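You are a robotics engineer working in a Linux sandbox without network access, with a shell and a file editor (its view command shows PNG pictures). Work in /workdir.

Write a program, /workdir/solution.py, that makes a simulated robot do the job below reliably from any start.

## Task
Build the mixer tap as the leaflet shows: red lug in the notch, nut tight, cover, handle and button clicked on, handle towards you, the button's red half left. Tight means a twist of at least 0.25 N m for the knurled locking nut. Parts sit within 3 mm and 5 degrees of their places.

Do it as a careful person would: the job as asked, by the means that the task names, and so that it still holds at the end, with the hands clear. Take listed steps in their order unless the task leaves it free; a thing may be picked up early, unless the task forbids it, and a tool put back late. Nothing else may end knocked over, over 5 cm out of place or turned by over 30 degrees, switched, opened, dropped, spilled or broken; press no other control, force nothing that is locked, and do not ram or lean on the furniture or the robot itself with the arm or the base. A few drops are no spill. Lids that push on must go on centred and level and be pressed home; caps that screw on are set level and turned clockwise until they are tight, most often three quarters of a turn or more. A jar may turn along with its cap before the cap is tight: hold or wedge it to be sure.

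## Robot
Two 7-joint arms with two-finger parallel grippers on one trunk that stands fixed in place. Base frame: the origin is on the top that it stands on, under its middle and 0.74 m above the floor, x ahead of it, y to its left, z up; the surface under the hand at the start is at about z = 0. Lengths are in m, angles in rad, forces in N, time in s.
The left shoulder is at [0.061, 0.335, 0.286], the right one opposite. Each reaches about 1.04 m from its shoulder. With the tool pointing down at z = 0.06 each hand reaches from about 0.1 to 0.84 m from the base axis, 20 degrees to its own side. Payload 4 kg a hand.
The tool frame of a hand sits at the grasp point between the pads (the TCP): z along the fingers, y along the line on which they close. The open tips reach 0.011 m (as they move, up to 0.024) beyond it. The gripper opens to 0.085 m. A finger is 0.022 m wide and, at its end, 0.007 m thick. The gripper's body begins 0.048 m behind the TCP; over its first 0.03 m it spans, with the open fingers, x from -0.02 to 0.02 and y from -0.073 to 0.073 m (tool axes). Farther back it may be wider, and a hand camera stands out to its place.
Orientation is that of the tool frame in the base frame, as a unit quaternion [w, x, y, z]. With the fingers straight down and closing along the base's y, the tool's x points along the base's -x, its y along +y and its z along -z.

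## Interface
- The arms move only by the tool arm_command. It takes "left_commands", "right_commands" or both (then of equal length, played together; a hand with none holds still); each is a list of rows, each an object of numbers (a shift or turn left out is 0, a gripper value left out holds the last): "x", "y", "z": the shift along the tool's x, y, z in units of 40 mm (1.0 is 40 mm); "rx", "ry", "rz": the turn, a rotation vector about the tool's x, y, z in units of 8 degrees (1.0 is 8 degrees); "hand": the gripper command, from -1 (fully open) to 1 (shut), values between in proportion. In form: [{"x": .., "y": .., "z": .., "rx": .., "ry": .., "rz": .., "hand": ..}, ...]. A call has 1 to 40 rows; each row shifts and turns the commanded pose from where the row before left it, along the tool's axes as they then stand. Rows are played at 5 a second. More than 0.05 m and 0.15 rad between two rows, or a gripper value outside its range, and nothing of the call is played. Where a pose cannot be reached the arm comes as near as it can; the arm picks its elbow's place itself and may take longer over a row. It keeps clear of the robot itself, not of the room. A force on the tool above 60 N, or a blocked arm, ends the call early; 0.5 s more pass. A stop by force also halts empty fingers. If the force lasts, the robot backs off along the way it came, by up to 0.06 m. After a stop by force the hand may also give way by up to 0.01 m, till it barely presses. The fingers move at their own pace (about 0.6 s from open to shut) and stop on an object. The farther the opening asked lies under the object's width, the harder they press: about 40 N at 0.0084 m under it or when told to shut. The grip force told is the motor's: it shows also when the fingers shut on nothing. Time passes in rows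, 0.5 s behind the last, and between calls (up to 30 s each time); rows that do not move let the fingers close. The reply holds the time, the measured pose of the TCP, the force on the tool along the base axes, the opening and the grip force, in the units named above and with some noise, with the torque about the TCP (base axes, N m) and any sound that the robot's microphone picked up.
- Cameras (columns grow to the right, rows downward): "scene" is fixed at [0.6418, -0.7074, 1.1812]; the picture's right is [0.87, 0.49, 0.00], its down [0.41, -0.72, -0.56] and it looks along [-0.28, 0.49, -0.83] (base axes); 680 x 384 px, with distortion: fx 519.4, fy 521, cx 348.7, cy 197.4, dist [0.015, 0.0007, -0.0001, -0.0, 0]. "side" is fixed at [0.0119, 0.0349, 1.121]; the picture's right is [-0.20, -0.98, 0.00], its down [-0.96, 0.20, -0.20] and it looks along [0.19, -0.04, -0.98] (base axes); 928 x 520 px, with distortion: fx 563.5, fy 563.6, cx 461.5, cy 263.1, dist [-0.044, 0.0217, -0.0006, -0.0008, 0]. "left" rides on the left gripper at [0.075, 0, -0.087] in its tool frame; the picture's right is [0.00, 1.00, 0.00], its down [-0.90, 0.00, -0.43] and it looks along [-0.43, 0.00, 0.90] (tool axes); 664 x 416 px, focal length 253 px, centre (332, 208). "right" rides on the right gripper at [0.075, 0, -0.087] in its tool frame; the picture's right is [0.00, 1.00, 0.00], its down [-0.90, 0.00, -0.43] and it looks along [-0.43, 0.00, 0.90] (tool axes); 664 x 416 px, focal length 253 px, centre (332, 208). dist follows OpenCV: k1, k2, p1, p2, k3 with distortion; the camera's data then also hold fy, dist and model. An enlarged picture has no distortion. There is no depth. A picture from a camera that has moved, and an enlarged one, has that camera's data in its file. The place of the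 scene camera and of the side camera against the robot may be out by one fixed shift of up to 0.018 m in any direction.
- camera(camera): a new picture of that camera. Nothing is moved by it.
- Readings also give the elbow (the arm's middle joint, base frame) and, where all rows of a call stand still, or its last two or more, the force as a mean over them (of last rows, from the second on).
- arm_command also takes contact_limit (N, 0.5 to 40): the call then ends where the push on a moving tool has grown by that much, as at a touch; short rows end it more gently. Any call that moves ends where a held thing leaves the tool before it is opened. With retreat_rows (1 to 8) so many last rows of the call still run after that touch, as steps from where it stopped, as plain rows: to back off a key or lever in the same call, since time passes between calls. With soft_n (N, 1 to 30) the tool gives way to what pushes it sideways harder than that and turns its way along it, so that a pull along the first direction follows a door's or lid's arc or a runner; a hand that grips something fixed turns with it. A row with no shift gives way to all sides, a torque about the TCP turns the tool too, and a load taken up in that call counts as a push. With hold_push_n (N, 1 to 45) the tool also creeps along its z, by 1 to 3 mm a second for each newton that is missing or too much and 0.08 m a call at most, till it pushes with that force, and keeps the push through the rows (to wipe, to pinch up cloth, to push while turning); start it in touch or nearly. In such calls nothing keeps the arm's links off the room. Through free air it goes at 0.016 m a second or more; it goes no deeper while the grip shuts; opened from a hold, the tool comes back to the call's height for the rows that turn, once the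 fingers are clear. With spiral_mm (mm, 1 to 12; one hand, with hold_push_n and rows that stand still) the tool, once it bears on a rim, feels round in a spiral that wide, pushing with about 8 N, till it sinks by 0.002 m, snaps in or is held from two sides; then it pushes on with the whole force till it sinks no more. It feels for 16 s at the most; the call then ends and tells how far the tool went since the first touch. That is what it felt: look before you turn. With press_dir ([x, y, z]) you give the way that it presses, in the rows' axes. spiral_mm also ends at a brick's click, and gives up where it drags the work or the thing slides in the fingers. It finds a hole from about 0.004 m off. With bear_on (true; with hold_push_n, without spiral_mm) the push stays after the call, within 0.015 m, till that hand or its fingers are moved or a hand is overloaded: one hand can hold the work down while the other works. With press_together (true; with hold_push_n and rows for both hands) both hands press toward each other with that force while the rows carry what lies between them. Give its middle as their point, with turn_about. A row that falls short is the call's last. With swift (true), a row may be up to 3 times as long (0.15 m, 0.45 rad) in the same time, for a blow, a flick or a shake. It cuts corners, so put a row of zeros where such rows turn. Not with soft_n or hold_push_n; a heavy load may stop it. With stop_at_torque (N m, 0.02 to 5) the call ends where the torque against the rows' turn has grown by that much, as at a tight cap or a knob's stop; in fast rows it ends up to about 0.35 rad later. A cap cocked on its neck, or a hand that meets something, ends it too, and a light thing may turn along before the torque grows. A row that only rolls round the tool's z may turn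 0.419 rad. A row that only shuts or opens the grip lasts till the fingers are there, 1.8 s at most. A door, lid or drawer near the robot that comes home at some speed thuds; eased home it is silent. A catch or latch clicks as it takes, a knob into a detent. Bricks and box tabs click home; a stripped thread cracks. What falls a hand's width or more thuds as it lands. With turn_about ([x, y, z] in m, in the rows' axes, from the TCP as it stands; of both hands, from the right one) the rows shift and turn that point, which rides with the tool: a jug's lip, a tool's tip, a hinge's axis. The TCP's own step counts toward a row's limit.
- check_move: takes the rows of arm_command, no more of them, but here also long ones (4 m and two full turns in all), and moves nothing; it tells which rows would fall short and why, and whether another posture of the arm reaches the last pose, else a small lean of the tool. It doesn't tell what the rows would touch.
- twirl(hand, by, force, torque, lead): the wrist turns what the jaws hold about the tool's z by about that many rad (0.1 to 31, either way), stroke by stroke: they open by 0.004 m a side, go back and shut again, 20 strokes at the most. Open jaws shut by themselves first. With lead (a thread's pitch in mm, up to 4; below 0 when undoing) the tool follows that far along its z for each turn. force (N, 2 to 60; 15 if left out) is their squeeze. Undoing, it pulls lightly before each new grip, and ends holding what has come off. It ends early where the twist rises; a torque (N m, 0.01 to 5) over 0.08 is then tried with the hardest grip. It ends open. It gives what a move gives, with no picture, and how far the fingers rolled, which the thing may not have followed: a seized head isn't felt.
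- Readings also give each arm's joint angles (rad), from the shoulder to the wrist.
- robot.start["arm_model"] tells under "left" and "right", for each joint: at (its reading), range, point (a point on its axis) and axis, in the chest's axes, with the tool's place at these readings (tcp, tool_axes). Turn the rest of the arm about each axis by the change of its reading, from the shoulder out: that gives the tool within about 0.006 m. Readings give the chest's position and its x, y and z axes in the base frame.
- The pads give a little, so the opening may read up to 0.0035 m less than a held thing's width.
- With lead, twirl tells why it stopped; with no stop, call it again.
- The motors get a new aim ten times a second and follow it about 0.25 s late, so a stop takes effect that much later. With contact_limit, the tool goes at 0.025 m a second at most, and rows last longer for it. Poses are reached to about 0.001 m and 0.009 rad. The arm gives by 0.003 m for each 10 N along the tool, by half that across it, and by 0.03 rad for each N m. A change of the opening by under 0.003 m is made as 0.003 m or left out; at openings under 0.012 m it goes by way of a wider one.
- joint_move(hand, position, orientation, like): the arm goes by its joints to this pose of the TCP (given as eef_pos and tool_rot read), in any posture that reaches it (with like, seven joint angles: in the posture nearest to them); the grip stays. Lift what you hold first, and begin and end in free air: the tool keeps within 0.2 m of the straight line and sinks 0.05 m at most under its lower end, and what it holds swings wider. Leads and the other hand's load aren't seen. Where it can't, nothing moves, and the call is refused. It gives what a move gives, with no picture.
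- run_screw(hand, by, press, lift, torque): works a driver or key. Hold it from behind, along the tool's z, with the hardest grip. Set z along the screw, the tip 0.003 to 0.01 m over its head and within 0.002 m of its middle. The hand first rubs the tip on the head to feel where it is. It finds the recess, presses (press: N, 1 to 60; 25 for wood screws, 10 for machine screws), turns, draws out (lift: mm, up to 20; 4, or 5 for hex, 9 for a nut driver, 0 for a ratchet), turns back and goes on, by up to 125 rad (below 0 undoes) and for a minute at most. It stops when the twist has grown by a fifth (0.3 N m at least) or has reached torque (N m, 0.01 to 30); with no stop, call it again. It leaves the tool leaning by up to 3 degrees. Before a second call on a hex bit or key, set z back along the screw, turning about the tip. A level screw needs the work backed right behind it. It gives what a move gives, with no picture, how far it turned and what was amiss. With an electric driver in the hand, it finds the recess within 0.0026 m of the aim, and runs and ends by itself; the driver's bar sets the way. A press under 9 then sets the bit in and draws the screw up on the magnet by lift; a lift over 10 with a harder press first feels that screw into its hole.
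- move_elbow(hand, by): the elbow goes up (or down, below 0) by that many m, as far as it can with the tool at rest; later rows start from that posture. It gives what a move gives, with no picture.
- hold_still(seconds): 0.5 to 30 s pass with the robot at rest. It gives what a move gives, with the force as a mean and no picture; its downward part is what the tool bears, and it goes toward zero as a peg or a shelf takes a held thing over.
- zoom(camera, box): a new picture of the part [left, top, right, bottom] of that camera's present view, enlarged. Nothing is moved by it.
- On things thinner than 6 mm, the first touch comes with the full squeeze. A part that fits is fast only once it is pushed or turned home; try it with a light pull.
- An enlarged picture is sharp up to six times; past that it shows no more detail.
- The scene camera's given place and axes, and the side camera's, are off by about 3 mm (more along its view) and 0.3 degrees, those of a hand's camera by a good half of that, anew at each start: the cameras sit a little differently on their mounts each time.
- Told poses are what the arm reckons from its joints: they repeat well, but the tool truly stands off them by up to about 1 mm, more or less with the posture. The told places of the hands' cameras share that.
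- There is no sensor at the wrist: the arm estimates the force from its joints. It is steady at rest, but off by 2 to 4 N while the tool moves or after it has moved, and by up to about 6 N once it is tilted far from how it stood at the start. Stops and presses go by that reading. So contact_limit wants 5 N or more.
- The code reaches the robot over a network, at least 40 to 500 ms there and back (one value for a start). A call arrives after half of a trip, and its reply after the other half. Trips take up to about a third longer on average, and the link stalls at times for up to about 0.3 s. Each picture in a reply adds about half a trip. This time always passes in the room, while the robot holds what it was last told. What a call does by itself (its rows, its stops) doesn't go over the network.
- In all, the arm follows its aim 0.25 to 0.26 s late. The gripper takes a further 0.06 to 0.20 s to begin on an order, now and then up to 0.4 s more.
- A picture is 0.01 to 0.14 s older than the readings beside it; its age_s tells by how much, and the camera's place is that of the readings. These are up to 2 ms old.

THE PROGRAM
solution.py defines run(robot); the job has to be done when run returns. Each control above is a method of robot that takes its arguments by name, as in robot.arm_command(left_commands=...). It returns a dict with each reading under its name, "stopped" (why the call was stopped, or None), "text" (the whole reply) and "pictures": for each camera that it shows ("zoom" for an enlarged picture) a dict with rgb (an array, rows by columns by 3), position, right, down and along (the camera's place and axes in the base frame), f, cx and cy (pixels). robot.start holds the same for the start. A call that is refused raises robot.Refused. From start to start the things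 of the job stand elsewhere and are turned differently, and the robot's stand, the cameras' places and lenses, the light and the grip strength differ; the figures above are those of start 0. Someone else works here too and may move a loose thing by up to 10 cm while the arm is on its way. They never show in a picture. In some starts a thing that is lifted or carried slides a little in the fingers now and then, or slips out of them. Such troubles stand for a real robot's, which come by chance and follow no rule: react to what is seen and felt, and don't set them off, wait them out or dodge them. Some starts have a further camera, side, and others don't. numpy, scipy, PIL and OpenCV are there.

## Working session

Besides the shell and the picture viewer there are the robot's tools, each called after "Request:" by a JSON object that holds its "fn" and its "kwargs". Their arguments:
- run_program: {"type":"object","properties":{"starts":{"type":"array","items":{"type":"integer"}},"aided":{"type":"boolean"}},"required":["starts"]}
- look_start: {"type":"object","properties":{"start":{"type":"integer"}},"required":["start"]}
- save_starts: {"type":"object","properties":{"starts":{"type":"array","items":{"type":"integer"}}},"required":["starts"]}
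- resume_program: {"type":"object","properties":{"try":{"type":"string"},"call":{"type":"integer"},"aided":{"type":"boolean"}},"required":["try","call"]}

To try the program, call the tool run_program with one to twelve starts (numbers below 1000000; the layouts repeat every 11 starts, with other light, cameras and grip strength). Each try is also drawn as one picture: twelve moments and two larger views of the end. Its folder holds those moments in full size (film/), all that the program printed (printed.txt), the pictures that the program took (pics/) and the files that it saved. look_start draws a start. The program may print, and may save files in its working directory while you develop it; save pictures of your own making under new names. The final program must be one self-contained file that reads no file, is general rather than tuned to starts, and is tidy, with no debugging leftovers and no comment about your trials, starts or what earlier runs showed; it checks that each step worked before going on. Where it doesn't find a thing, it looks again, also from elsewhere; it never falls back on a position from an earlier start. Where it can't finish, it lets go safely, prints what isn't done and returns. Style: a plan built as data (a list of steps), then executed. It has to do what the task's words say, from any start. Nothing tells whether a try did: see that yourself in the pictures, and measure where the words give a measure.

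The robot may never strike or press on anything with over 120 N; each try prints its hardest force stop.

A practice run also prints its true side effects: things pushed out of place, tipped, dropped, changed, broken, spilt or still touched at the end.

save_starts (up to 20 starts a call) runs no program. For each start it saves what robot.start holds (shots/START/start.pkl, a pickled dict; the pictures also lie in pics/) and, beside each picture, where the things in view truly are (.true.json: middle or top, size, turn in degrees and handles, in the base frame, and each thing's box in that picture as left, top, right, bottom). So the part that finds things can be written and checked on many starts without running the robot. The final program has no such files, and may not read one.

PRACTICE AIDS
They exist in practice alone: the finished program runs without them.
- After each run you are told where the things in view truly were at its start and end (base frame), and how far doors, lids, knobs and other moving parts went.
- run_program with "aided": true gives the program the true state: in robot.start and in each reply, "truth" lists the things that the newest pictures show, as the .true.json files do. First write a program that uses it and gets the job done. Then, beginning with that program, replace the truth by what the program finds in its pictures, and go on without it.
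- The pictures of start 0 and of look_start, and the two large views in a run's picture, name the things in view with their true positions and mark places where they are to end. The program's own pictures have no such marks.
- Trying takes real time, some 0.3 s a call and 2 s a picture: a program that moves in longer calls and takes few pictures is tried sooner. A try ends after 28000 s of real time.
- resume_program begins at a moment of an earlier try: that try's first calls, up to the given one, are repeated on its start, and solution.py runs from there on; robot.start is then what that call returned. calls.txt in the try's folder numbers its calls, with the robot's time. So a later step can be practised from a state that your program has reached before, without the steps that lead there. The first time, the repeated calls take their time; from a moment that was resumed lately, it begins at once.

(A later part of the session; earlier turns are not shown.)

```bash
cd /workdir; cat src/40_arm.py src/50_room.py src/60_mover.py
```

```text
# ---------------------------------------------------------------- arms

CAMERA = frame((0.075, 0, -0.087), np.column_stack([(0, 1, 0), (-0.903, 0, -0.4297), (-0.4297, 0, 0.903)]))
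CAMERA_F, CAMERA_SIZE = 252.7, np.array([664, 416])
FULL_OPENING = 0.085
NO_BALLS = np.zeros((0, 4))
SWIVELS = np.array([0.0, 0.45, -0.45, 0.9, -0.9])


def tip_reach(opening):
    """How far the finger tips stand beyond the TCP; they swing forward as they close."""
    return np.sqrt(0.0575 ** 2 - (opening / 2 - 0.0055) ** 2) - 0.033


def balls(places, radius):
    places = np.asarray(places, float)
    return np.concatenate([places, np.broadcast_to(radius, places.shape[:-1])[..., None]], axis=-1)


def carried_balls(pose, local):
    return balls(carried(pose, local[:, :3]), local[:, 3])


def hand_balls(opening):
    """Balls (x, y, z, radius) in the tool frame that cover the fingers, the camera and the wrist."""
    tip, pad = tip_reach(opening) / MM, opening / 2 / MM
    finger = [(x, pad + 3.5, tip - back, 4) for x in (-7, 0, 7) for back in (4, 13)]
    finger += [(0, pad + 10, tip - 29, 11), (0, pad + 14, tip - 47, 15), (0, 43 + pad / 4, -63, 20), (0, 18, -66, 20)]
    rest = [(0, 0, -100, 40), (0, 0, -140, 46), (0, 0, -195, 46), (0, 0, -250, 48), (0, 0, -310, 55),
            (75, 0, -87, 27), (58, 22, -150, 28), (58, -22, -150, 28)]
    return np.vstack([finger, np.multiply(finger, (1, -1, 1, 1)), rest]) * MM


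class Arm:
    """One arm: its kinematics, its moves and its camera."""

    def __init__(self, robot, name, readings):
        self.robot, self.name, self.readings = robot, name, readings
        self.aim, self.mount, self.tap = self.pose, np.zeros(6), None
        self.loaded, self.cargo, self.clicks = False, NO_BALLS, 0
        self.gain = colour_gain(robot.start["pictures"][name]["rgb"], np.ones(3))
        model = robot.start["arm_model"][name]
        points, axes = np.array(model["point"] + [model["tcp"]]), unit(np.array(model["axis"]))
        for joint, angle in enumerate(model["at"]):
            undo = Rotation.from_rotvec(-angle * axes[joint])
            points[joint + 1:] = undo.apply(points[joint + 1:] - points[joint]) + points[joint]
            axes[joint + 1:] = axes[joint + 1:] @ undo.as_matrix().T
        self.signs, self.range = np.round(axes.sum(1)), np.array(model["range"])
        self.shoulder = np.append(points[0, :2], points[1, 2]) + readings["chest position"]
        self.lengths = np.diff(points[[1, 3, 5, 7], 2])

    def reading(self, name):
        return np.array(self.readings[f"{self.name}_{name}"], float)

    @property
    def pose(self):
        return frame(self.reading("eef_pos"), Rotation.from_quat(np.roll(self.reading("tool_rot"), -1)).as_matrix())

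    @property
    def opening(self):
        return float(self.reading("gripper_width"))

    @property
    def joints(self):
        return self.reading("joint angles")

    def chain(self, joints):
        """Elbow, wrist and tool pose for joint angles."""
        angles, rotation, place, places = joints * self.signs, np.eye(3), self.shoulder, []
        for link, length in enumerate(self.lengths):
            rotation = rotation @ spin(2, angles[..., 2 * link]) @ spin(1, angles[..., 2 * link + 1])
            place = place + length * rotation[..., 2]
            places.append(place)
        tool = np.zeros(place.shape[:-1] + (4, 4))
        tool[..., :3, :3], tool[..., :3, 3], tool[..., 3, 3] = rotation @ spin(2, angles[..., 6] + np.pi), place, 1
        return places[0], places[1], tool

    def link_balls(self, joints):
        """Balls (x, y, z, radius) along the upper arm and the forearm."""
        elbow, wrist, _ = self.chain(joints)
        places = [self.shoulder + (elbow - self.shoulder) * share for share in (0.4, 0.6, 0.8, 1)]
        places += [elbow + (wrist - elbow) * share for share in (0.25, 0.5, 0.75)]
        return balls(np.stack(places, axis=-2), 0.06)

    def all_balls(self, joints):
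        hand = carried_balls(self.chain(joints)[2], np.vstack([hand_balls(self.opening), self.cargo]))
        return np.concatenate([self.link_balls(joints), hand], axis=-2)

    def solve(self, poses, swivel):
        """Joint angles for poses at a swivel of the upper arm, and how far they stay from the joints' ends."""
        upper, fore, hand = self.lengths
        x, y, z = np.moveaxis(poses[..., :3, 3] - hand * poses[..., :3, 2] - self.shoulder, -1, 0)
        bend = np.arccos(np.clip((x * x + y * y + z * z - upper ** 2 - fore ** 2) / (2 * upper * fore), -1, 1))
        out, along = fore * np.sin(bend), upper + fore * np.cos(bend)
        square = x * x + y * y - (out * np.sin(swivel)) ** 2
        ahead = np.sqrt(np.maximum(square, 0))
        pan = wrapped(np.arctan2(y, x) - np.arctan2(out * np.sin(swivel), ahead))
        lift = np.arctan2(ahead, z) - np.arctan2(out * np.cos(swivel), along)
        forearm = spin(2, pan) @ spin(1, lift) @ spin(2, swivel) @ spin(1, bend)
        rest = np.swapaxes(forearm, -1, -2) @ poses[..., :3, :3] @ spin(2, np.pi)
        side = np.where(rest[..., 0, 2] < 0, -1, 1)
        joints = self.signs * np.stack(np.broadcast_arrays(
            pan, lift, swivel, bend, np.arctan2(side * rest[..., 1, 2], side * rest[..., 0, 2]),
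            side * np.arccos(np.clip(rest[..., 2, 2], -1, 1)),
            np.arctan2(side * rest[..., 2, 1], -side * rest[..., 2, 0])), axis=-1)
        slack = np.minimum(joints - self.range[:, 0], self.range[:, 1] - joints).min(-1)
        return joints, np.where(square > 0, np.minimum(slack, bend - 0.25), -1)

    def overhead(self, poses, height):
        """The poses raised to the height, and drawn towards the shoulder where they would be out of reach."""
        lifted = at_least(poses, height)
        wrist = lifted[..., :3, 3] - self.lengths[2] * lifted[..., :3, 2] - self.shoulder
        reach = np.sqrt(np.maximum((self.lengths[:2].sum() - 0.02) ** 2 - wrist[..., 2:] ** 2, 0))
        beyond = np.linalg.norm(wrist[..., :2], axis=-1, keepdims=True) - reach
        lifted[..., :2, 3] -= unit(wrist[..., :2]) * np.clip(beyond, 0, 0.1)
        return lifted

    def call(self, control, **arguments):
        reply = getattr(self.robot, control)(**arguments)
        self.readings.update(reply)
        self.clicks += any(word in str(reply.get("heard")) for word in ("snap", "click"))
        if self.loaded and "left the tool" in (reply["stopped"] or ""):
            self.aim = self.pose
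            raise Dropped("the part slipped out of the fingers")
        return reply

    @staticmethod
    def rows(start, goal, step, angle_step=0.14):
        """Rows of arm_command that lead from the start straight to the goal."""
        distance, angle = apart(start, goal)
        count = max(1, int(np.ceil(max(distance / step, angle / angle_step))))
        turn = Rotation.from_matrix(start[:3, :3].T @ goal[:3, :3]).as_rotvec() / count
        shift = start[:3, :3].T @ (goal[:3, 3] - start[:3, 3]) / count
        return [dict(zip(("x", "y", "z", "rx", "ry", "rz"),
                         np.append(Rotation.from_rotvec(-row * turn).apply(shift) / 0.04, turn / (8 * DEG)).tolist()))
                for row in range(count)]

    def play(self, rows, **options):
        return self.call("arm_command", **{f"{self.name}_commands": rows}, **options)

    def line(self, goal, step=0.035, **options):
        """Moves straight to the goal; returns why the move stopped early, or None."""
        step = max(step, apart(self.aim, goal)[0] / 39.5)
        stopped = self.play(self.rows(self.aim, goal, step), **options)["stopped"]
        distance, angle = apart(self.pose, goal)
        short = not options and (distance > 4 * MM or angle > 2 * DEG)
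        self.aim = self.pose if stopped or short else goal
        return stopped or ("the arm fell short" if short else None)

    def move(self, goal, **options):
        stopped = self.line(goal, **options)
        if stopped:
            raise Setback(stopped)

    def check(self, poses):
        """The robot's verdict on the straight ways from pose to pose."""
        rows = [row for start, goal in zip([self.aim, *poses], poses) for row in self.rows(start, goal, 4, 7)]
        return self.robot.check_move(**{f"{self.name}_commands": rows})["text"]

    def settle(self, goal):
        """Goes to the goal and takes out the error that the readings show."""
        self.move(goal, step=0.02)
        for _ in range(2):
            distance, angle = apart(self.pose, goal)
            if distance < 0.8 * MM and angle < 0.6 * DEG:
                break
            self.line(halfway(self.aim, goal @ np.linalg.inv(self.pose) @ self.aim))

    def swing(self, goal, joints):
        """Goes to the goal by the joints; tells whether the robot took the order."""
        quaternion = np.roll(Rotation.from_matrix(goal[:3, :3]).as_quat(), 1)
        try:
            stopped = self.call("joint_move", hand=self.name, position=goal[:3, 3].tolist(),
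                                orientation=quaternion.tolist(), like=np.asarray(joints).tolist())["stopped"]
        except self.robot.Refused:
            return False
        self.aim = self.pose if stopped else goal
        return True

    def feel_round(self, force):
        """Presses down in a small spiral, till what the hand holds sinks in."""
        self.play([{"z": 0.0}] * 2, hold_push_n=force, spiral_mm=4, press_dir=(-self.aim[2, :3]).tolist())
        self.aim = self.pose

    def twirl(self, angle, pitch, torque):
        """Screws on what is between the fingers; returns why that ended, or None if it keeps turning."""
        stopped = None
        while angle > 0 and not stopped:
            stopped = self.call("twirl", hand=self.name, by=15, lead=pitch, torque=torque)["stopped"]
            self.aim, angle = self.pose, angle - 15
        return stopped

    def set_opening(self, opening):
        self.play([{"hand": float(np.clip(1 - 2 * opening / FULL_OPENING, -1, 1))}])

    def picture(self):
        picture = self.robot.camera(camera=self.name)["pictures"][self.name]
        self.gain = colour_gain(picture["rgb"], self.gain)
        return View.of(picture, self.mount, self.gain)

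    def enlarged(self, middle, half):
        middle = np.clip(middle, half, CAMERA_SIZE - half)
        box = np.round(np.append(middle - half, middle + half)).astype(int).tolist()
        return View.of(self.robot.zoom(camera=self.name, box=box)["pictures"]["zoom"], self.mount, self.gain)

    def tiles(self):
        """Enlarged pictures that together cover the view above the fingers' joints."""
        return [self.enlarged(CAMERA_SIZE * middle, CAMERA_SIZE * 0.175)
                for middle in product((0.175, 0.5, 0.825), (0.175, 0.5))]

    def zoom(self, point, radius):
        """An enlarged picture of the ball of this radius around the point."""
        local = np.linalg.solve(self.pose @ CAMERA, np.append(point, 1))[:3]
        middle = CAMERA_SIZE / 2 + CAMERA_F * local[:2] / local[2]
        half = CAMERA_SIZE / 2 * np.clip(CAMERA_F * radius * np.linalg.norm(local) / local[2] ** 2 / 208, 1 / 6, 1)
        return self.enlarged(middle, half)


# ---------------------------------------------------------------- the room, and routes through it

def pillar(place, radius, low, high, direction=0.0, reach=(0.0, 0.0)):
    """An upright cylinder; reach draws it out along and across the direction, into a box with round corners."""
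    return [place[0], place[1], (low + high) / 2, radius, (high - low) / 2, direction, *reach]


def pillars_of(spheres):
    spheres = np.reshape(spheres, (-1, 4))
    return np.column_stack([spheres, 0.8 * spheres[:, 3], np.zeros((len(spheres), 3))])


MAST = np.array([pillar((0, 0), 0.05, 0, 0.08), pillar((-0.1, 0), 0.07, 0.76, 0.9),
                 pillar((-0.016, 0), 0.012, 0.075, 0.11, reach=(0.076, 0.016))]
                + [pillar((-0.266 * (z - 0.1), 0), 0.027, z - 0.02, z + 0.02) for z in np.arange(0.12, 0.74, 0.04)])


def beside(places, obstacle):
    """How far the places are from a pillar, seen from above."""
    x, y, _, radius, _, direction, length, width = obstacle
    local = (places[..., :2] - (x, y)) @ spin(2, direction)[:2, :2]
    return np.hypot(np.maximum(np.abs(local[..., 0]) - length, 0), np.maximum(np.abs(local[..., 1]) - width, 0)) - radius


def gaps(spheres, pillars):
    """The clearance of each ball from the nearest pillar."""
    nearest = np.full(spheres.shape[:-1], np.inf)
    for obstacle in pillars:
        aside, above = beside(spheres, obstacle), np.abs(spheres[..., 2] - obstacle[2]) - obstacle[4]
        outside = np.hypot(np.maximum(aside, 0), np.maximum(above, 0))
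        nearest = np.minimum(nearest, outside + np.minimum(np.maximum(aside, above), 0))
    return nearest - spheres[..., 3]


def crowding(spheres, clearances, margin=0.008):
    """A cost for balls that come near something; it is about 1 for each that touches."""
    return (np.maximum(1 - clearances / (margin + 0.5 * spheres[..., 3]), 0) ** 2).sum(-1)


def hindrance(spheres, pillars, margin=0.008):
    clearances = gaps(spheres, pillars)
    return np.where(clearances.min(-1) > -2 * MM, crowding(spheres, clearances, margin), np.inf)


class Room:
    """How high unknown things may stand: wherever a camera saw bare table, its line of sight was free."""
    CELL, CORNER, SHAPE = 5 * MM, np.array([-0.4, -0.85]), (260, 360)
    LEVELS = np.array([0.0, 0.02, 0.04, 0.07, 0.11, 0.16, 0.22])

    def __init__(self):
        self.cells = self.CORNER + self.CELL * np.moveaxis(np.indices(self.SHAPE), 0, -1)
        self.free = np.zeros(self.LEVELS.shape + self.SHAPE, bool)
        self.known = np.zeros(self.SHAPE, bool)
        self.distances = np.zeros(self.free.shape, np.float32)

    def add(self, view):
        bare = cv2.morphologyEx((view.bare > 0.5).astype(np.uint8), cv2.MORPH_OPEN, np.ones((3, 3)))
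        for index, level in enumerate(self.LEVELS):
            self.free[index:] |= view.sample(bare, view.project(balls(self.cells, level))) > 0

    def leave_out(self, pillars):
        """Works out the distances to unknown things, which are all but these."""
        for obstacle in pillars:
            self.known |= beside(self.cells, obstacle) < 12 * MM
        for index, free in enumerate(self.free):
            self.distances[index] = self.CELL * cv2.distanceTransform(np.uint8(self.known | free), cv2.DIST_L2, 3)

    def cell(self, places):
        return np.clip(np.round((places[..., :2] - self.CORNER) / self.CELL).astype(int), 0, np.array(self.SHAPE) - 1)

    def gaps(self, spheres):
        cell = self.cell(spheres)
        level = np.maximum(np.searchsorted(self.LEVELS, spheres[..., 2] - 0.7 * spheres[..., 3]) - 1, 0)
        return self.distances[level, cell[..., 0], cell[..., 1]] - spheres[..., 3]

    def doubt(self, spheres):
        """A cost for balls in or near space that was never seen to be free; high up, only walls can be there."""
        near = np.clip(1 - self.gaps(spheres) / (0.008 + 0.5 * spheres[..., 3]), 0, 2) ** 2
        return (near * np.where(spheres[..., 2] > 0.28, 0.03, 0.25)).sum(-1)


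@dataclass
class Route:
    """Tool poses that one arm can pass through in straight lines, and its joint angles there."""
    arm: Arm
    poses: np.ndarray
    joints: np.ndarray
    cost: float
    choice: int


def routes(arm, poses, hand, pillars, room, bias=0.0, cargo=NO_BALLS, start=None):
    """Rates choices of pose sequences (choices by poses by 4 by 4); returns the feasible ones, best first."""
    start = arm.joints if start is None else start
    joints, slack = (np.stack(values) for values in zip(*(arm.solve(poses, swivel) for swivel in SWIVELS)))
    feasible = (slack.min(-1) > 0.04) & (np.abs(np.diff(joints, axis=2)).max((2, 3), initial=0) < 2)
    cost = np.where(feasible, 4 * np.maximum(0.35 - slack.min(-1), 0) + 0.8 * SWIVELS[:, None] ** 2 + bias, np.inf)
    cost += 0.06 * np.abs(joints[:, :, 0] - start).max(-1)
    cost[feasible] += hindrance(arm.link_balls(joints[feasible]), pillars).max(-1, initial=0)
    joints, cost = joints[cost.argmin(0), np.arange(len(poses))], cost.min(0)
    feasible = np.isfinite(cost)
    spheres = carried_balls(poses[feasible], np.vstack([hand, cargo]))
    cost[feasible] += (hindrance(spheres, pillars) + room.doubt(spheres)).max(-1, initial=0)
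    if len(cargo):
        swings = arm.chain(np.linspace(start, joints[feasible, 0], 16, axis=1))[2]
        cost[feasible] += hindrance(carried_balls(swings, cargo), pillars, margin=0.03).max(-1, initial=0)
    return [Route(arm, poses[choice], joints[choice], cost[choice], choice)
            for choice in np.argsort(cost) if np.isfinite(cost[choice])]


def hands_down(places, yaws, pitches=0.0):
    places, yaws, pitches = np.broadcast_arrays(places, np.asarray(yaws)[..., None], np.asarray(pitches)[..., None])
    return np.array([hand_down(*each) for each in zip(places, yaws[:, 0], pitches[:, 0])])


# ---------------------------------------------------------------- moving about

CARRY_HEIGHT, PARK_HEIGHT = 0.29, 0.37
YAWS = np.arange(0, 360, 15) * DEG


class Mover:
    """Takes either arm to a place, with the other one out of its way."""

    def __init__(self, robot):
        self.robot, readings = robot, dict(robot.start)
        self.arms = [Arm(robot, name, readings) for name in ("left", "right")]
        self.worker, self.room = self.arms[0], Room()
        self.frame_parts = np.vstack([MAST] + [
            [pillar(arm.shoulder, 0.05, 0, 0.2), pillar(arm.shoulder, 0.065, 0.2, 0.34),
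             pillar(arm.shoulder - [0.025, 0, 0], 0.04, 0, 0.12)] for arm in self.arms])
        for arm in self.arms:
            self.room.add(View.of(robot.start["pictures"][arm.name], arm.mount, arm.gain))
        self.room.leave_out(self.frame_parts)

    def other(self, arm):
        return self.arms[arm is self.arms[0]]

    def rise(self, arm, height=CARRY_HEIGHT):
        for _ in range(2):
            if arm.aim[2, 3] < height - 0.005:
                arm.line(arm.overhead(arm.aim, height), step=0.025)

    def make_way(self, arm, joints):
        """Parks the other arm if it is near this one at any of these joint angles."""
        spheres = arm.all_balls(joints)
        idle, busy = self.other(arm), pillars_of(spheres[spheres[..., 3] > 5 * MM])
        if gaps(idle.all_balls(idle.joints), busy).min() > 0.05:
            return
        self.rise(idle)
        radius, azimuth, turn = grid((0.17, 0.23, 0.3), np.arange(-120, 121, 20) * DEG, YAWS[::3])
        places = idle.shoulder * [1, 1, 0] + np.column_stack([radius * np.cos(azimuth), radius * np.sin(azimuth),
                                                              np.full(len(radius), PARK_HEIGHT)])
        poses, hand = hands_down(places, azimuth + turn)[:, None], hand_balls(idle.opening)
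        nearness = hindrance(carried_balls(poses[:, 0], hand), busy, margin=0.1)
        for route in routes(idle, poses, hand, np.vstack([self.frame_parts, busy]), self.room, nearness)[:12]:
            if idle.swing(route.poses[0], route.joints[0]):
                return

    def go(self, route):
        """Swings the arm to the route's first pose; tells whether it is there and can go on from there."""
        arm = route.arm
        self.rise(arm)
        self.make_way(arm, np.vstack([np.linspace(arm.joints, route.joints[0], 6)[1:], route.joints[1:]]))
        if "no clear posture" in arm.check(route.poses[-1:]) or not arm.swing(route.poses[0], route.joints[0]):
            return False
        return apart(arm.pose, route.poses[0])[0] < 0.005 and "fall short" not in arm.check(route.poses)

    def take(self, choices):
        """Follows the first of the routes that the robot accepts up to its first pose."""
        for route in sorted(choices, key=lambda choice: choice.cost)[:30]:
            if self.go(route):
                self.worker = route.arm
                return route
        raise Setback("no way there is clear")
```

```bash
cd /workdir; cat src/70_scout.py src/80_hands.py
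```

```text
# ---------------------------------------------------------------- knowing where things are

STATIONS = (((0.25, -0.14), 180), ((0.25, -0.14), 0), ((0.27, 0.26), 180), ((0.27, 0.26), 0))
MORE_STATIONS = (((0.2, 0.45), 0), ((0.12, 0.17), 0), ((0.12, -0.17), 0), ((0.25, -0.45), 0), ((0.25, 0.05), 90),
                 ((0.25, 0.05), -90), ((0.42, 0.45), 180), ((0.42, -0.35), 180), ((0.38, 0.05), 180),
                 ((0.0, 0.17), 90), ((0.0, -0.17), -90), ((0.1, 0.55), -90), ((0.1, -0.55), 90))
STATION_HEIGHT = 0.36


@dataclass(frozen=True, eq=False)
class Seat:
    """Where a part goes: the heights of its underside (mm) as it meets the tap and when home, and its turn."""
    kind: Kind
    meets: float
    home: float
    turn: float = 0
    press: float = 45       # the opening of the fingers when their tips press it down

    def on(self, tap):
        return raised(tap @ turned(self.turn * DEG), self.home * MM)


@dataclass(eq=False)
class Part:
    seat: Seat
    kind: Kind
    pose: np.ndarray = None         # None while it is held or lost
    last_place: np.ndarray = None
    mounted: bool = False
    clicked: bool = False
    covered: bool = False           # by the parts above it

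    @property
    def name(self):
        return self.kind.name

    def lose(self, place):
        self.pose, self.last_place, self.mounted = None, place, False

    def pillars(self):
        if self.pose is None:
            return np.zeros((0, 8))
        ends = carried(self.pose, [(0, 0, 0), (0, 0, self.kind.height * MM)])
        radius = self.kind.radius * MM + np.linalg.norm(np.diff(ends[:, :2], axis=0)) / 2
        return np.vstack([pillar(ends.mean(0), radius, *np.sort(ends[:, 2])),
                          pillars_of(carried_balls(self.pose, self.kind.limb_balls))])


class Scout(Mover):
    """Finds the tap and the parts."""

    def __init__(self, robot, seats):
        super().__init__(robot)
        self.parts, self.tap = {seat: Part(seat, seat.kind) for seat in seats}, None

    def loose(self):
        return [part for part in self.parts.values() if not part.mounted]

    def pillars(self, but=None, stack=True):
        """The robot's frame, the tap and the parts; without the stack, only the limbs of what is mounted."""
        pillars = [self.frame_parts]
        if self.tap is not None:
            pillars.append(pillar(self.tap[:3, 3], 3 * MM, 0, 0.03, heading(self.tap), (0.052, 0.072)))
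            pillars += [pillar(self.tap[:3, 3], BODY.radius * MM, 0, BODY.height * MM)] * stack
        pillars += [part.pillars()[int(part.mounted and not stack):] for part in self.parts.values() if part is not but]
        return np.vstack(pillars)

    def look_down(self, place, yaw):
        """A view from above at a station, by whichever arm gets there best."""
        dx, dy, turn = grid((0, -0.04, 0.04), (0, -0.04, 0.04), np.array([0, -15, 15, -40, 40]) * DEG)
        poses = hands_down(np.column_stack([place[0] + dx, place[1] + dy, np.full(len(dx), STATION_HEIGHT)]),
                           yaw * DEG + turn)[:, None]
        arm = self.take(route for arm in self.arms for route in routes(
            arm, poses, hand_balls(FULL_OPENING), self.frame_parts, self.room, 10 * np.hypot(dx, dy) + 2 * np.abs(turn))).arm
        if arm.opening < FULL_OPENING - 5 * MM:
            arm.set_opening(FULL_OPENING)
        wide = arm.picture()
        self.room.add(wide)
        return View.from_above([wide] + arm.tiles())

    def search(self, stations, wanted, least=1):
        """Looks from one station after another, till the wanted parts are found; notes all loose parts that it sees."""
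        found, views = [], []
        for index, station in enumerate(stations):
            try:
                views.append(self.look_down(*station))
            except Setback:
                continue
            names = [part.name for part in self.loose()] + [BODY.name] * (self.tap is None)
            found += [each for each in sightings(views[-1], names) if not self.through_tap(each)]
            self.note(agreed(found, names), views)
            self.room.leave_out(self.pillars())
            if index + 1 >= least and self.tap is not None and all(part.pose is not None for part in wanted):
                return
        raise Missing("not found: " + (", ".join(part.name for part in wanted if part.pose is None) or BODY.name))

    def through_tap(self, sighting):
        return (self.tap is not None and sighting.kind is not BODY
                and sighting.miss(carried(self.tap, bar((0, 0, 0.06), (0, 0, 0.12)))) < 15 * MM)

    def note(self, seen, views):
        unseen = self.loose()
        for sighting in seen:
            if sighting.kind is BODY:
                self.tap = self.facing_robot(sighting.pose, views)
                continue
            part = min((part for part in unseen if part.name == sighting.kind.name),
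                       key=lambda part: 0.04 if part.pose is None else apart(part.pose, sighting.pose)[0])
            part.kind, part.pose = sighting.kind, sighting.pose
            unseen.remove(part)

    @staticmethod
    def facing_robot(pose, views):
        """The tap's frame, its x square to the block's long side and towards the robot: the side of the notch."""
        guesses = [pose @ turned(angle * DEG) for angle in range(0, 180, 2)]
        fits = [refine(view, BLOCK, scan(view, BLOCK, guesses, 5 * MM), (2 * MM, 2 * MM, MM, 1e-4, 1e-4, 0.05))
                for view in views]
        towards = np.arctan2(-pose[1, 3], -pose[0, 3])
        angle = towards + wrapped(heading(max(fits, key=lambda fit: fit[1])[0]) - towards, np.pi)
        return frame(pose[:3, 3] * [1, 1, 0], spin(2, angle))

    def survey(self):
        self.search(STATIONS + MORE_STATIONS, self.loose(), len(STATIONS))

    def find_again(self, part):
        place = part.last_place[:2]
        towards = np.arctan2(place[1], place[0]) / DEG
        others = sorted(STATIONS + MORE_STATIONS, key=lambda station: np.linalg.norm(station[0] - place))
        self.search([(place, towards), (place, towards + 180), *others], [part])

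    def measure_body(self):
        for arm in self.arms:
            self.calibrate(arm)
        self.tap[:3, 3] = np.mean([arm.tap[:3, 3] for arm in self.arms], axis=0)

    def calibrate(self, arm):
        """Looks at the body's rim from several sides, to learn how the camera sits and where the arm finds the tap."""
        tour = ((0, CARRY_HEIGHT), (0, 0.15), (55, 0.2), (110, 0.15), (110, 0.25))
        poses = np.array([[hand_down(self.tap[:3, 3] + UP * height, yaw + turn * DEG) for turn, height in tour]
                          for yaw in YAWS])
        route = self.take(routes(arm, poses, hand_balls(FULL_OPENING), self.pillars(), self.room))
        arm.mount, body, cameras, rims, blocks = np.zeros(6), self.tap, [], [], []
        for pose in route.poses:
            arm.move(pose)
            view = arm.zoom(carried(body, BODY.top)[0], 0.036)
            body, quality = sighted(view, BODY, body, 10 * MM)
            if quality > 0.35:
                cameras.append(view.pose)
                rims.append(np.linalg.solve(view.pose, body @ np.append(BODY.top, 1))[:3])
        if len(rims) < 4:
            raise Setback("the rim of the tap body isn't clear to see")
        rims, cameras = np.array(rims), np.array(cameras)

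        def misfit(guess):
            errors = (carried(cameras @ twist(guess[:6]), rims[:, None])[:, 0] - guess[6:]) / (0.002 * rims[:, 2:])
            return np.hstack([errors.ravel(), guess[:3] / (2 * MM), guess[3:6] / 0.003, (guess[8] - BODY.top[2]) / MM])

        fit = least_squares(misfit, np.append(np.zeros(6), self.tap[:3, 3] + BODY.top), x_scale=MM, loss="soft_l1")
        arm.mount, arm.tap = fit.x[:6], frame(fit.x[6:] - BODY.top, self.tap[:3, :3])

    def look_closely(self, arm, part):
        """Renews the part's pose from a close picture; tells whether it lies as it was thought to."""
        before, lay = part.pose, part.kind
        view = arm.zoom(carried(before, lay.top)[0], 0.1 if lay.limb else (lay.radius + 22) * MM)
        flat = before @ np.linalg.inv(lay.stance)
        best = max((lying(view, kind, flat @ kind.stance, 14 * MM) for kind in KINDS if kind.name == lay.name),
                   key=lambda each: each.score)
        if best.score < 0.3:
            part.lose(before[:3, 3])
            return False
        part.kind, part.pose = best.kind, best.pose
        if not lay.marks and abs(wrapped(heading(best.pose) - heading(before))) > np.pi / 2:
            part.pose = part.pose @ turned(np.pi)
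        distance, angle = apart(before, part.pose)
        return best.kind is lay and distance < 16 * MM and angle < 14 * DEG

    @staticmethod
    def still_there(arm, part):
        view = arm.zoom(carried(part.pose, part.kind.top)[0], (part.kind.radius + 22) * MM)
        return refine(view, part.kind.outline, part.pose, (MM, MM, MM, 0.01, 0.01, 0.01))[1] > 0.25

    def stand_over(self, tips, opening, bias=0.0, yaws=YAWS, aside=np.zeros(3)):
        """Sets a hand upright on the tap's axis, or aside from it, with its finger tips at this height."""
        choices = []
        for arm in self.arms:
            tools = hands_down(arm.tap[:3, 3] + aside + UP * (tips + tip_reach(opening)), yaws)
            choices += routes(arm, np.stack([at_least(tools, CARRY_HEIGHT), tools], axis=1), hand_balls(opening),
                              self.pillars(stack=False), self.room, bias + 0.5 * (arm is not self.worker))
        route = self.take(choices)
        route.arm.set_opening(opening)
        route.arm.move(raised(route.poses[1], 0.02))
        route.arm.settle(route.poses[1])
        return route.arm

    def inspect(self, part, from_elsewhere=False):
        """Finds a part on the tap; returns by how much it stands above its seat (mm) and is turned from it (degrees)."""
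        seat, arm = part.seat, self.worker
        stack = [each.seat.home + each.kind.height for each in self.parts.values() if each.mounted and part.covered]
        above = max(seat.home + seat.kind.height, BODY.height, *stack) * MM + 0.05
        travel = (seat.meets - seat.home) * MM
        self.rise(arm, above)
        if arm.opening < 50 * MM:
            arm.set_opening(FULL_OPENING)
        for view_number in range(3):
            if view_number or from_elsewhere:
                arm = self.stand_over(above, FULL_OPENING, 3 * (np.abs(wrapped(YAWS - heading(arm.aim))) < 1))
            expected = seat.on(arm.tap)
            view = arm.zoom(carried(raised(expected, 0.6 * travel), seat.kind.top)[0], 0.09 if seat.kind.limb else 0.05)
            pose, quality = (swivelled(view, seat.kind, expected) if part.covered
                             else seated(view, seat.kind, expected, travel + 8 * MM))
            excess = (pose[2, 3] - expected[2, 3]) / MM
            if quality > 0.4 and excess > -2.8:
                part.pose, part.mounted = pose, True
                return excess, wrapped(heading(pose) - heading(expected)) / DEG * bool(seat.kind.marks)
        part.lose(self.tap[:3, 3])
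        raise Setback(f"the {part.name} isn't to be seen on the tap")


# ---------------------------------------------------------------- taking parts and putting them down

SQUEEZE = 12 * MM
LOOK_BACK, HOVER = 70 * MM, 12 * MM
LOWEST_TCP = 0.09       # below this the palm would meet the top of the tap body


@dataclass
class Load:
    """A part in a hand; held is its pose in the tool frame."""
    arm: Arm
    part: Part
    grip: Grip
    held: np.ndarray
    offers: int = 0

    @property
    def pose(self):
        return self.arm.pose @ self.held

    @property
    def tips(self):
        """The height of the fingers' lowest corner in the part's frame, in mm."""
        corners = [(x * MM, 0, tip_reach(self.grip.width * MM)) for x in (-11, 11)]
        return carried(np.linalg.inv(self.held), corners)[:, 2].min() / MM

    def tool(self, poses):
        return poses @ np.linalg.inv(self.held)


class Handler(Scout):
    """Picks parts up, carries them and lets go of them."""

    def __init__(self, robot, seats):
        super().__init__(robot, seats)
        self.load = None

    def ways_on(self, arm, part, held, turns, start=None):
        """Routes that bring a held part onto the tap at one of the turns: from high above it to its lowest."""
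        seat = part.seat
        tools = np.array([arm.tap @ turned(turn) for turn in turns]) @ np.linalg.inv(held)
        lowest = at_least(raised(tools, seat.home * MM), LOWEST_TCP)
        hover = raised(tools, seat.meets * MM + HOVER)
        poses = np.stack([at_least(raised(hover, 0.04), CARRY_HEIGHT), hover, lowest], axis=1)
        return routes(arm, poses, hand_balls(part.kind.grip.opening), self.pillars(but=part, stack=False), self.room,
                      cargo=carried_balls(held, part.kind.limb_balls), start=start)

    def grasps(self, part):
        """Routes to the part, rated by how well the arm can then also bring it to its seat."""
        grips, leans = part.kind.grip.poses()
        tools = part.pose @ grips
        look = tools @ frame((0, 0, -LOOK_BACK))
        turns = [part.seat.turn * DEG] if part.kind.marks else YAWS[::4]
        hand, pillars = hand_balls(part.kind.grip.opening), self.pillars(but=part)
        for arm in self.arms:
            poses = np.stack([arm.overhead(look, CARRY_HEIGHT), look, tools, arm.overhead(tools, CARRY_HEIGHT)], axis=1)
            for route in routes(arm, poses, hand, pillars, self.room, 3 * np.abs(leans))[:24]:
                for onward in self.ways_on(arm, part, np.linalg.inv(grips[route.choice]), turns, route.joints[-1])[:1]:
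                    yield replace(route, cost=route.cost + onward.cost)

    def fetch(self, part):
        for _ in range(4):
            if part.pose is None:
                self.find_again(part)
            route = self.take(self.grasps(part))
            load = Load(route.arm, part, part.kind.grip, np.linalg.solve(route.poses[2], part.pose))
            load.arm.set_opening(load.grip.opening)
            load.arm.move(route.poses[1])
            if self.look_closely(load.arm, part):
                back = min(0.045, (part.kind.height - load.grip.tips + 4) * MM)
                load.arm.settle(load.tool(part.pose) @ frame((0, 0, -back)))
                if self.still_there(load.arm, part):
                    return self.grasp(load)
        raise Setback(f"the {part.name} isn't where it was seen")

    def grasp(self, load):
        arm, part, grip = load.arm, load.part, load.grip
        goal = load.tool(part.pose)
        arm.line(raised(goal, -4 * MM * grip.felt), step=(2 if grip.felt else 4) * MM, contact_limit=6)
        if arm.pose[2, 3] > goal[2, 3] + 2.5 * MM:
            raise Setback(f"the fingers met something on their way to the {part.name}")
        arm.set_opening(grip.width * MM - SQUEEZE)
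        load.held = np.linalg.solve(arm.pose, part.pose)
        self.load, part.pose = load, None
        arm.loaded, arm.cargo = True, carried_balls(load.held, part.kind.limb_balls)
        self.feel_hold()
        arm.line(raised(arm.aim, 0.035), step=8 * MM)
        self.feel_hold()

    def feel_hold(self):
        """Checks by the opening that the part is between the fingers."""
        if not -4.5 * MM < self.load.arm.opening - self.load.grip.width * MM < 3 * MM:
            raise Dropped(f"the {self.load.part.name} isn't in the fingers")

    def look_at_load(self):
        """Renews the part's pose in the hand; returns by how much it had shifted."""
        self.feel_hold()
        load, kind = self.load, self.load.part.seat.kind
        view = load.arm.zoom(carried(load.pose, kind.top)[0], (kind.radius + (24 if kind.limb else 12)) * MM)
        pose, quality = gripped(view, kind, load.pose, load.arm.pose)
        shift = apart(pose, load.pose)[0]
        if quality < 0.35:
            raise Setback(f"the {kind.name} isn't clear to see in the fingers")
        load.held = np.linalg.solve(load.arm.pose, pose)
        return shift

    def let_go(self, mounted):
        load, self.load = self.load, None
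        load.arm.loaded, load.arm.cargo = False, NO_BALLS
        load.part.pose, load.part.mounted = load.part.seat.on(load.arm.tap) if mounted else load.pose, mounted
        load.arm.set_opening(load.grip.opening)

    def set_down(self, reserved=NO_BALLS):
        """Sets the load on bare table, with room for the fingers all round, and away from the reserved balls."""
        load, kind = self.load, self.load.part.seat.kind
        arm, pillars = load.arm, np.vstack([self.pillars(), pillars_of(reserved)])
        dx, dy, turn = grid(*[np.arange(-0.3, 0.31, 0.03)] * 2, YAWS[::4])
        spots = np.column_stack([load.pose[0, 3] + dx, load.pose[1, 3] + dy, np.zeros(len(dx))])
        space = np.minimum(self.room.gaps(balls(spots, 0)), np.min([beside(spots, each) for each in pillars], axis=0))
        chosen = np.flatnonzero(space > kind.radius * MM + 0.035)
        tools = load.tool(np.array([frame(spots[index]) @ turned(turn[index]) @ kind.stance for index in chosen]))
        bias = 4 * np.hypot(dx, dy)[chosen] + 25 * np.maximum(0.1 - space[chosen], 0)
        route = self.take(routes(arm, np.stack([arm.overhead(tools, CARRY_HEIGHT), tools], axis=1),
                                 hand_balls(load.grip.opening), pillars, self.room, bias, arm.cargo))
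        arm.move(raised(route.poses[1], 0.02), step=0.025)
        arm.line(raised(route.poses[1], -6 * MM), step=2 * MM, contact_limit=6)
        load.part.kind = kind
        self.let_go(mounted=False)
        load.part.pose = route.poses[1] @ load.held
        arm.line(arm.aim @ frame((0, 0, -0.04)))

    def recover(self, setback):
        """After a setback: notes where a dropped part left the hand, and regrips one that didn't go on twice."""
        load = self.load
        if load and isinstance(setback, Dropped):
            over_tap = np.linalg.norm((load.pose - self.tap)[:2, 3]) < 0.015
            self.let_go(mounted=over_tap)
            if not over_tap:
                load.part.lose(load.pose[:3, 3])
        elif load and load.offers > 1:
            self.set_down()
```

```bash
cd /workdir; cat src/85_job.py src/90_plan.py; cat dev/dbg.py dev/hooks.py dev/sum.sh
```

```text
# ---------------------------------------------------------------- building the tap

TIGHT, THREAD_PITCH, THREAD_START = 0.45, 1.5, 114
CLICK_FORCE = 38


class Job(Handler):
    """The steps of the plan; each may be called again after a setback."""

    def offer(self, part):
        """Brings the part to just above where it meets the tap; returns its place there at height zero."""
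        if self.load is None:
            self.fetch(part)
        load, seat = self.load, part.seat
        load.offers += 1
        turns = [seat.turn * DEG] if seat.kind.marks else YAWS
        route = self.take(self.ways_on(load.arm, part, load.held, turns))
        self.feel_hold()
        place = load.arm.tap @ turned(turns[route.choice])
        load.arm.move(raised(route.poses[1], 5 * MM), step=0.025)
        for _ in range(3):
            shift = self.look_at_load()
            load.arm.settle(load.tool(raised(place, (seat.meets + 5) * MM)))
            if shift < 2 * MM:
                break
        return place

    def lower(self, place, height, force, step=2 * MM):
        """Lowers the load to the height (mm) or till it meets this force; returns the height that it came to."""
        load = self.load
        load.arm.line(load.tool(raised(place, height * MM)), step=step, contact_limit=force)
        return (load.pose[2, 3] - place[2, 3]) / MM

    def enter(self, place, height, slack):
        """Lowers the load to within slack of the height (mm); where it bears on a rim, feels for the way in."""
        load = self.load
        if self.lower(place, height - 2, 7) > height + slack:
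            load.arm.feel_round(7)
            reached = load.pose[2, 3] - place[2, 3]
            if reached / MM > height + slack:
                raise Setback(f"the {load.part.name} doesn't go on")
            load.held = np.linalg.solve(load.arm.pose, raised(place, reached))

    def confirm(self, part, height=2.5, turn=3.5):
        """Checks that the part is within this height (mm) and turn (degrees) of its seat, by a second look if need be."""
        for from_elsewhere in False, True:
            excess, twisted = self.inspect(part, from_elsewhere)
            if excess < height and abs(twisted) < turn:
                return
        raise Setback(f"the {part.name} sits {excess:.0f} mm high and {twisted:.0f} degrees round")

    def press(self, part, force):
        """Presses the part down with the finger tips, from where it was last seen."""
        seat = part.seat
        face = seat.kind.height * MM
        arm = self.stand_over(part.pose[2, 3] + face + seat.kind.radius * MM * tilt(part.pose) + 5 * MM, seat.press * MM)
        deepest = seat.home * MM + face + tip_reach(seat.press * MM) - 19 * MM
        arm.line(raised(arm.aim, max(deepest, LOWEST_TCP) - arm.aim[2, 3]), step=MM, contact_limit=force)

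    def turn_home(self, part):
        """Looks at a mounted part and turns it to its heading; returns by how much it stands above its seat."""
        excess, twisted = self.inspect(part)
        if abs(twisted) > 2:
            grip = part.seat.kind.steering or part.seat.kind.grip
            arm = self.stand_over(part.pose[2, 3] + (grip.tips + 1) * MM, grip.opening,
                                  yaws=heading(part.pose) + np.array(grip.turns) * DEG,
                                  aside=spin(2, heading(part.pose))[:, 0] * grip.ahead * MM)
            arm.set_opening(grip.width * MM - 2 * MM)
            arm.line(arm.tap @ turned(-twisted * DEG) @ np.linalg.solve(arm.tap, arm.aim), step=8 * MM)
            arm.set_opening(grip.opening)
            self.confirm(part, height=np.inf)
        return excess

    def unhook(self, part):
        """Pushes the high side of a ring off the body's rim, with the backs of the fingers."""
        arm = self.stand_over((BODY.height + 1) * MM, 0, yaws=np.arctan2(*part.pose[1::-1, 2]) + np.array([90, -90]) * DEG)
        arm.set_opening(26 * MM)

    def tamp(self, part):
        """Presses down a ring that hangs on the tube. Below the fingers' reach, the next ring takes it along."""
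        allowed = max(3, LOWEST_TCP / MM - 14 - part.seat.home - part.kind.height)
        excess = self.turn_home(part)
        if part.pose[2, 3] + BODY.radius * MM * np.tan(tilt(part.pose)) > (BODY.height - 1.5) * MM:
            self.unhook(part)
            excess = self.turn_home(part)
        if excess > allowed:
            self.press(part, 15)
            self.confirm(part, allowed)

    def drop_on(self, part):
        """For the ring that is held by its wall: it is let go on the rim, its held side clear of it, and slides down."""
        if not part.mounted:
            place = self.offer(part)
            outward = unit((self.load.arm.pose - place)[:3, 3] * [1, 1, 0])
            self.lower(frame(outward * 0.7 * MM) @ place, part.seat.meets - 2.5, 6, MM)
            self.let_go(mounted=True)
        self.tamp(part)

    def slide_on(self, part):
        if not part.mounted:
            place, load, seat = self.offer(part), self.load, part.seat
            deepest = max(seat.home + (1.5 - load.tips if load.tips < -1 else -2),
                          (LOWEST_TCP - load.tool(place)[2, 3]) / MM)
            self.enter(place, np.clip(deepest + 2, seat.meets - 7, seat.meets - 3.5), 2)
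            if deepest < seat.meets - 12:
                self.lower(place, deepest, 12, 4 * MM)
            self.let_go(mounted=True)
        self.tamp(part)

    def clear_below(self, spout):
        """Puts aside the parts that would be out of reach under the mounted spout."""
        limb = carried_balls(spout.seat.on(self.tap), spout.kind.limb_balls)
        if self.load:
            self.set_down(limb)
        for part in self.loose():
            if part is not spout and part.pose is None:
                self.find_again(part)
            if part is not spout and np.linalg.norm(limb[:, :2] - part.pose[:2, 3], axis=1).min() < 0.065:
                self.fetch(part)
                self.set_down(limb)

    def key_in(self, part):
        """For the cartridge: where its lug lands on the rim, it is tried a little to either side."""
        if not part.mounted:
            place, seat = self.offer(part), part.seat
            self.enter(place, seat.meets - 10, 3)
            for turn in (0, 4, -4, 8, -8):
                self.load.arm.move(self.load.tool(raised(place @ turned(turn * DEG), (seat.home + 12) * MM)), step=4 * MM)
                if self.lower(place @ turned(turn * DEG), seat.home - 3, 8) < seat.home + 3.5:
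                    break
            else:
                raise Setback("the lug doesn't find the notch")
            self.let_go(mounted=True)
        self.confirm(part)

    def screw_on(self, part):
        if not part.mounted:
            self.enter(self.offer(part), THREAD_START - 2, 5)
            self.let_go(mounted=True)
        excess, _ = self.inspect(part)
        arm = self.stand_over((part.seat.home + excess + NUT.grip.tips) * MM, NUT.grip.opening)
        stopped = arm.twirl(45, THREAD_PITCH, TIGHT)
        self.confirm(part, height=1.8)
        if "torque asked" not in (stopped or ""):
            raise Setback(f"the nut isn't tight: {stopped or 'it keeps turning'}")

    def click_on(self, part):
        seat, clicks = part.seat, sum(arm.clicks for arm in self.arms)
        if not part.mounted:
            self.enter(self.offer(part), seat.home, 4.5)
            self.let_go(mounted=True)
        self.turn_home(part)
        self.press(part, CLICK_FORCE)
        part.clicked |= sum(arm.clicks for arm in self.arms) > clicks
        self.confirm(part)
        if not part.clicked:
            raise Setback(f"the {part.name} didn't click")

    def straighten(self, spout):
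        """The spout swivels, and the nut may have taken it along."""
        spout.covered = True
        self.turn_home(spout)

    def withdraw(self):
        if self.load:
            self.set_down()
        for arm in self.arms:
            self.rise(arm)


# ---------------------------------------------------------------- the plan

@dataclass(frozen=True)
class Step:
    goal: str
    action: object
    seat: Seat = None


SPOUT_SEAT = Seat(SPOUT, 118, 51.5)
PLAN = [
    Step("parts found", Job.survey),
    Step("tap body measured", Job.measure_body),
    Step("gasket on the body", Job.drop_on, Seat(GASKET, 118, 30)),
    Step("plinth ring on the gasket", Job.slide_on, Seat(PLINTH, 118, 34)),
    Step("lower slide ring on", Job.slide_on, Seat(SLIDE, 118, 47)),
    Step("room made for the spout", Job.clear_below, SPOUT_SEAT),
    Step("spout on", Job.slide_on, SPOUT_SEAT),
    Step("upper slide ring on", Job.slide_on, Seat(SLIDE, 118, 101.5)),
    Step("cartridge in, its red lug in the notch", Job.key_in, Seat(CARTRIDGE, 118, 80)),
    Step("nut tight", Job.screw_on, Seat(NUT, 140, 108)),
    Step("spout towards the robot", Job.straighten, SPOUT_SEAT),
    Step("dome cover clicked on", Job.click_on, Seat(DOME, 135, 108, press=34)),
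    Step("handle clicked on, towards the robot", Job.click_on, Seat(HANDLE, 152, 135.5, press=0)),
    Step("button clicked on, red half left", Job.click_on, Seat(BUTTON, 165, 157.3, -90, press=0)),
    Step("hands clear", Job.withdraw),
]
ATTEMPTS = 10


def achieve(job, step):
    """Tries the step till its checks pass; tells whether they did."""
    setback = None
    for _ in range(ATTEMPTS):
        try:
            if setback:
                job.recover(setback)
            step.action(job, *([job.parts[step.seat]] if step.seat else []))
            return True
        except Setback as trouble:
            setback = trouble
            print(f"{step.goal}: {trouble}")
            if isinstance(trouble, Missing):
                break
    return False


def run(robot):
    job = Job(robot, [step.seat for step in PLAN if step.seat])
    for index, step in enumerate(PLAN):
        if not achieve(job, step):
            left = PLAN[index:-1] if achieve(job, PLAN[-1]) else PLAN[index:]
            print("Not done: " + "; ".join(step.goal for step in left))
            return
    print("The tap is built.")

# ---- development helpers
import pickle, time, sys
np.set_printoptions(precision=4, suppress=True, linewidth=200)
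def show(view, items, name=None, scale=1):
    im = cv2.resize(np.clip(view.rgb[..., ::-1],0,255).astype(np.uint8), None, fx=scale, fy=scale, interpolation=cv2.INTER_CUBIC)
    for outline, pose, *bl in items:
        for u in (view.trace(outline, pose, *bl)[1] + .5) * scale - .5:
            cv2.circle(im, tuple(np.round(u * 16).astype(int)), 14, (255, 0, 255), -1, cv2.LINE_AA, 4)
    if name: cv2.imwrite(name + '.png', im)
    return im
def ps(T):
    return f"xyz {np.round(T[:3,3]*1000,2)} head {heading(T)/DEG:.1f} z {np.round(T[:3,2]/DEG,1)[:2]}"
def load_view(path, mount=np.zeros(6)):
    import json
    p = json.load(open(path[:-4] + '.json')); p['rgb'] = cv2.imread(path)[..., ::-1].copy()
    return View.of(p, mount, np.ones(3))

# ---- development hooks
import functools, os
_N=[0];_JOB=[None];_TRUTH={};_CALLS=[0]
import builtins
def _log(*a):
    with open('log.txt','a') as f: builtins.print(*a,file=f)
def print(*a): _log('!!',*a);builtins.print(*a,flush=True)
def _wrapfit(name):
    f=globals()[name]
    @functools.wraps(f)
    def g(view,kind,guess,*a,**k):
        r=f(view,kind,guess,*a,**k)
        if view.size[0]>1000: return r
        P,q=(r.pose,r.score) if isinstance(r,Sighting) else r
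        _N[0]+=1;nm=f"f{_N[0]:03d}_{name}_{kind.name.split()[0]}"
        im=show(view,[(kind.outline,P)]);cv2.imwrite(nm+'.jpg',im,[1,90])
        job=_JOB[0];arm=min(job.arms,key=lambda a:np.linalg.norm((a.pose@CAMERA)[:3,3]-view.eye))
        pickle.dump(dict(rgb=np.clip(view.rgb,0,255).astype(np.uint8),pose=view.pose,f=view.f,centre=view.centre,kind=KINDS.index(kind),guess=guess,args=a,fit=P,q=q,tool=arm.pose,opening=arm.opening),open(nm+'.pkl','wb'))
        _log(f"    {nm} q {q:.2f} {ps(P)} | d {np.round((P[:3,3]-guess[:3,3])*1000,1)} {apart(P,guess)[1]/DEG:.1f}deg")
        return r
    globals()[name]=g
for _n in ('lying','sighted','gripped','seated','swivelled'): _wrapfit(_n)
class _Rb:
    def __init__(s,r): s._r=r
    def __getattr__(s,k):
        f=getattr(s._r,k)
        if not callable(f) or k=='Refused': return f
        def g(**a):
            _CALLS[0]+=1
            try: r=f(**a)
            except s._r.Refused as e:
                _log('    REFUSED',k,e);raise
            if k=='check_move' and 'short' in r['text'] and len(list(a.values())[0])>1: _log('    CHECK',r['text'][:200])
            if k in('arm_command','joint_move','twirl','hold_still'):
                n=a.get('hand') or ('left' if 'left_commands' in a else 'right')
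                ex=" ".join(l for l in r["text"].split("\n") if not l.startswith(("left_","right_","time_s","chest","left joints","right joints"))).strip().replace("the force on the tool changed by as much as was asked; the commanded pose now lies on the row's line, as far along as the tool got","TOUCH")
                o={x:y for x,y in a.items() if x not in('left_commands','right_commands','hand','position','orientation','like')}
                rows=a.get(n+'_commands',[]);hand=[round(x['hand'],2) for x in rows if 'hand' in x]
                if VERBOSE or r['stopped'] or 'sound' in ex or o:
                    _log(f"   #{_CALLS[0]} t{r['time_s']:.0f} {n[0]} {k[:5]}{len(rows)} {o or ''}{hand or ''} p{np.round(np.array(r[n+'_eef_pos'])*1000,1)} F{np.round(r[n+'_force'],1)} w{r[n+'_gripper_width']*1000:.1f} {ex[:300]}")
            return r
        return g
VERBOSE=True
def _wrapm(cls,name,post=None):
    f=getattr(cls,name)
    @functools.wraps(f)
    def g(self,*a,**k):
        r=f(self,*a,**k)
        post(self,r,*a)
        return r
    setattr(cls,name,g)
def _desc(T):
    z=T[:3,2];return f"yaw {heading(T)/DEG:.0f} lean {np.arccos(-z[2])/DEG:.0f}"
_wrapm(Mover,'take',lambda s,r,*a:_log(f"  take {r.arm.name} cost {r.cost:.2f} {_desc(r.poses[-1])} swivel {r.joints[0][2]:.2f}"))
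_wrapm(Scout,'calibrate',lambda s,r,arm:_log('  calib',arm.name,np.round(arm.mount*1000,1),ps(arm.tap)))
_wrapm(Job,'lower',lambda s,r,*a:_log(f'  lower to {a[1]:.1f} -> {r:.1f}'))
_wrapm(Scout,'search',lambda s,r,*a:_log('  search:',ps(s.tap),'\n'+'\n'.join(f"      {p.kind.name} {p.kind.rise} {ps(p.pose) if p.pose is not None else None}" for p in s.loose())))
def _still(arm,part):
    view = arm.zoom(carried(part.pose, part.kind.top)[0], (part.kind.radius + 22) * MM)
    P,q=refine(view, part.kind.outline, part.pose, (MM, MM, MM, 0.01, 0.01, 0.01))
    _N[0]+=1;nm=f"f{_N[0]:03d}_still_{part.name.split()[0]}";cv2.imwrite(nm+'.jpg',show(view,[(part.kind.outline,P)]),[1,85])
    _log(f"    {nm} q {q:.2f} d {np.round((P[:3,3]-part.pose[:3,3])*1000,1)}");return q>0.25
Scout.still_there=staticmethod(_still)
_achieve=achieve
_wrapm(Scout,'inspect',lambda s,r,p,*a:_log(f'  inspect {p.name} {r[0]:.1f} mm {r[1]:.1f} deg'))
def _state(job):
    return dict(tap=job.tap,parts=[(KINDS.index(p.kind),p.pose,p.last_place,p.mounted,p.clicked) for p in job.parts.values()],
        arms=[(a.mount,a.tap,a.gain) for a in job.arms],worker=job.arms.index(job.worker),room=(job.room.free,job.room.known),start={k:job.robot.start[k] for k in('arm_model','pictures')})
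def achieve(job,step):
    _JOB[0]=job;i=PLAN.index(step)
    if RESUME and i<RESUME[1]: return True
    if RESUME and i==RESUME[1]:
        st=_ST[0];job.tap=st['tap'];job.worker=job.arms[st['worker']]
        for p,(k,*r) in zip(job.parts.values(),st['parts']): p.kind=KINDS[k];p.pose,p.last_place,p.mounted,p.clicked=r
        for a,x in zip(job.arms,st['arms']): a.mount,a.tap,a.gain=x
        job.room.free,job.room.known=st['room'];job.room.leave_out(job.pillars())
    if RESUME and i==RESUME[1]: TWEAK(job)
    import gzip;pickle.dump(_state(job),gzip.open(f'state{i}.pkl','wb',1))
    _log(f"=== {i} {step.goal} (call {_CALLS[0]}, t {job.arms[0].readings['time_s']:.0f}, real {time.time()-_T0:.0f})")
    if STOP is not None and i>=STOP: return True
    return _achieve(job,step)
_run=run;_ST=[None];_T0=time.time()
RESUME=None;STOP=None;TWEAK=lambda job:None
def run(robot):
    if RESUME:
        import gzip;_ST[0]=pickle.load(gzip.open(f'/workdir/{RESUME[0]}/state{RESUME[1]}.pkl','rb'));robot.start.update(_ST[0]['start'])
    _run(_Rb(robot))
#!/bin/bash
# short view of a run's log
for r in "$@"; do echo "##### $r"; grep -v "^   #\|^      \|^  take\|^    f0.._sighted" $r/log.txt | cut -c1-150 | awk '/^    f/{printf "%s:%s ", $1,$3; next} {print}' ; done
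```

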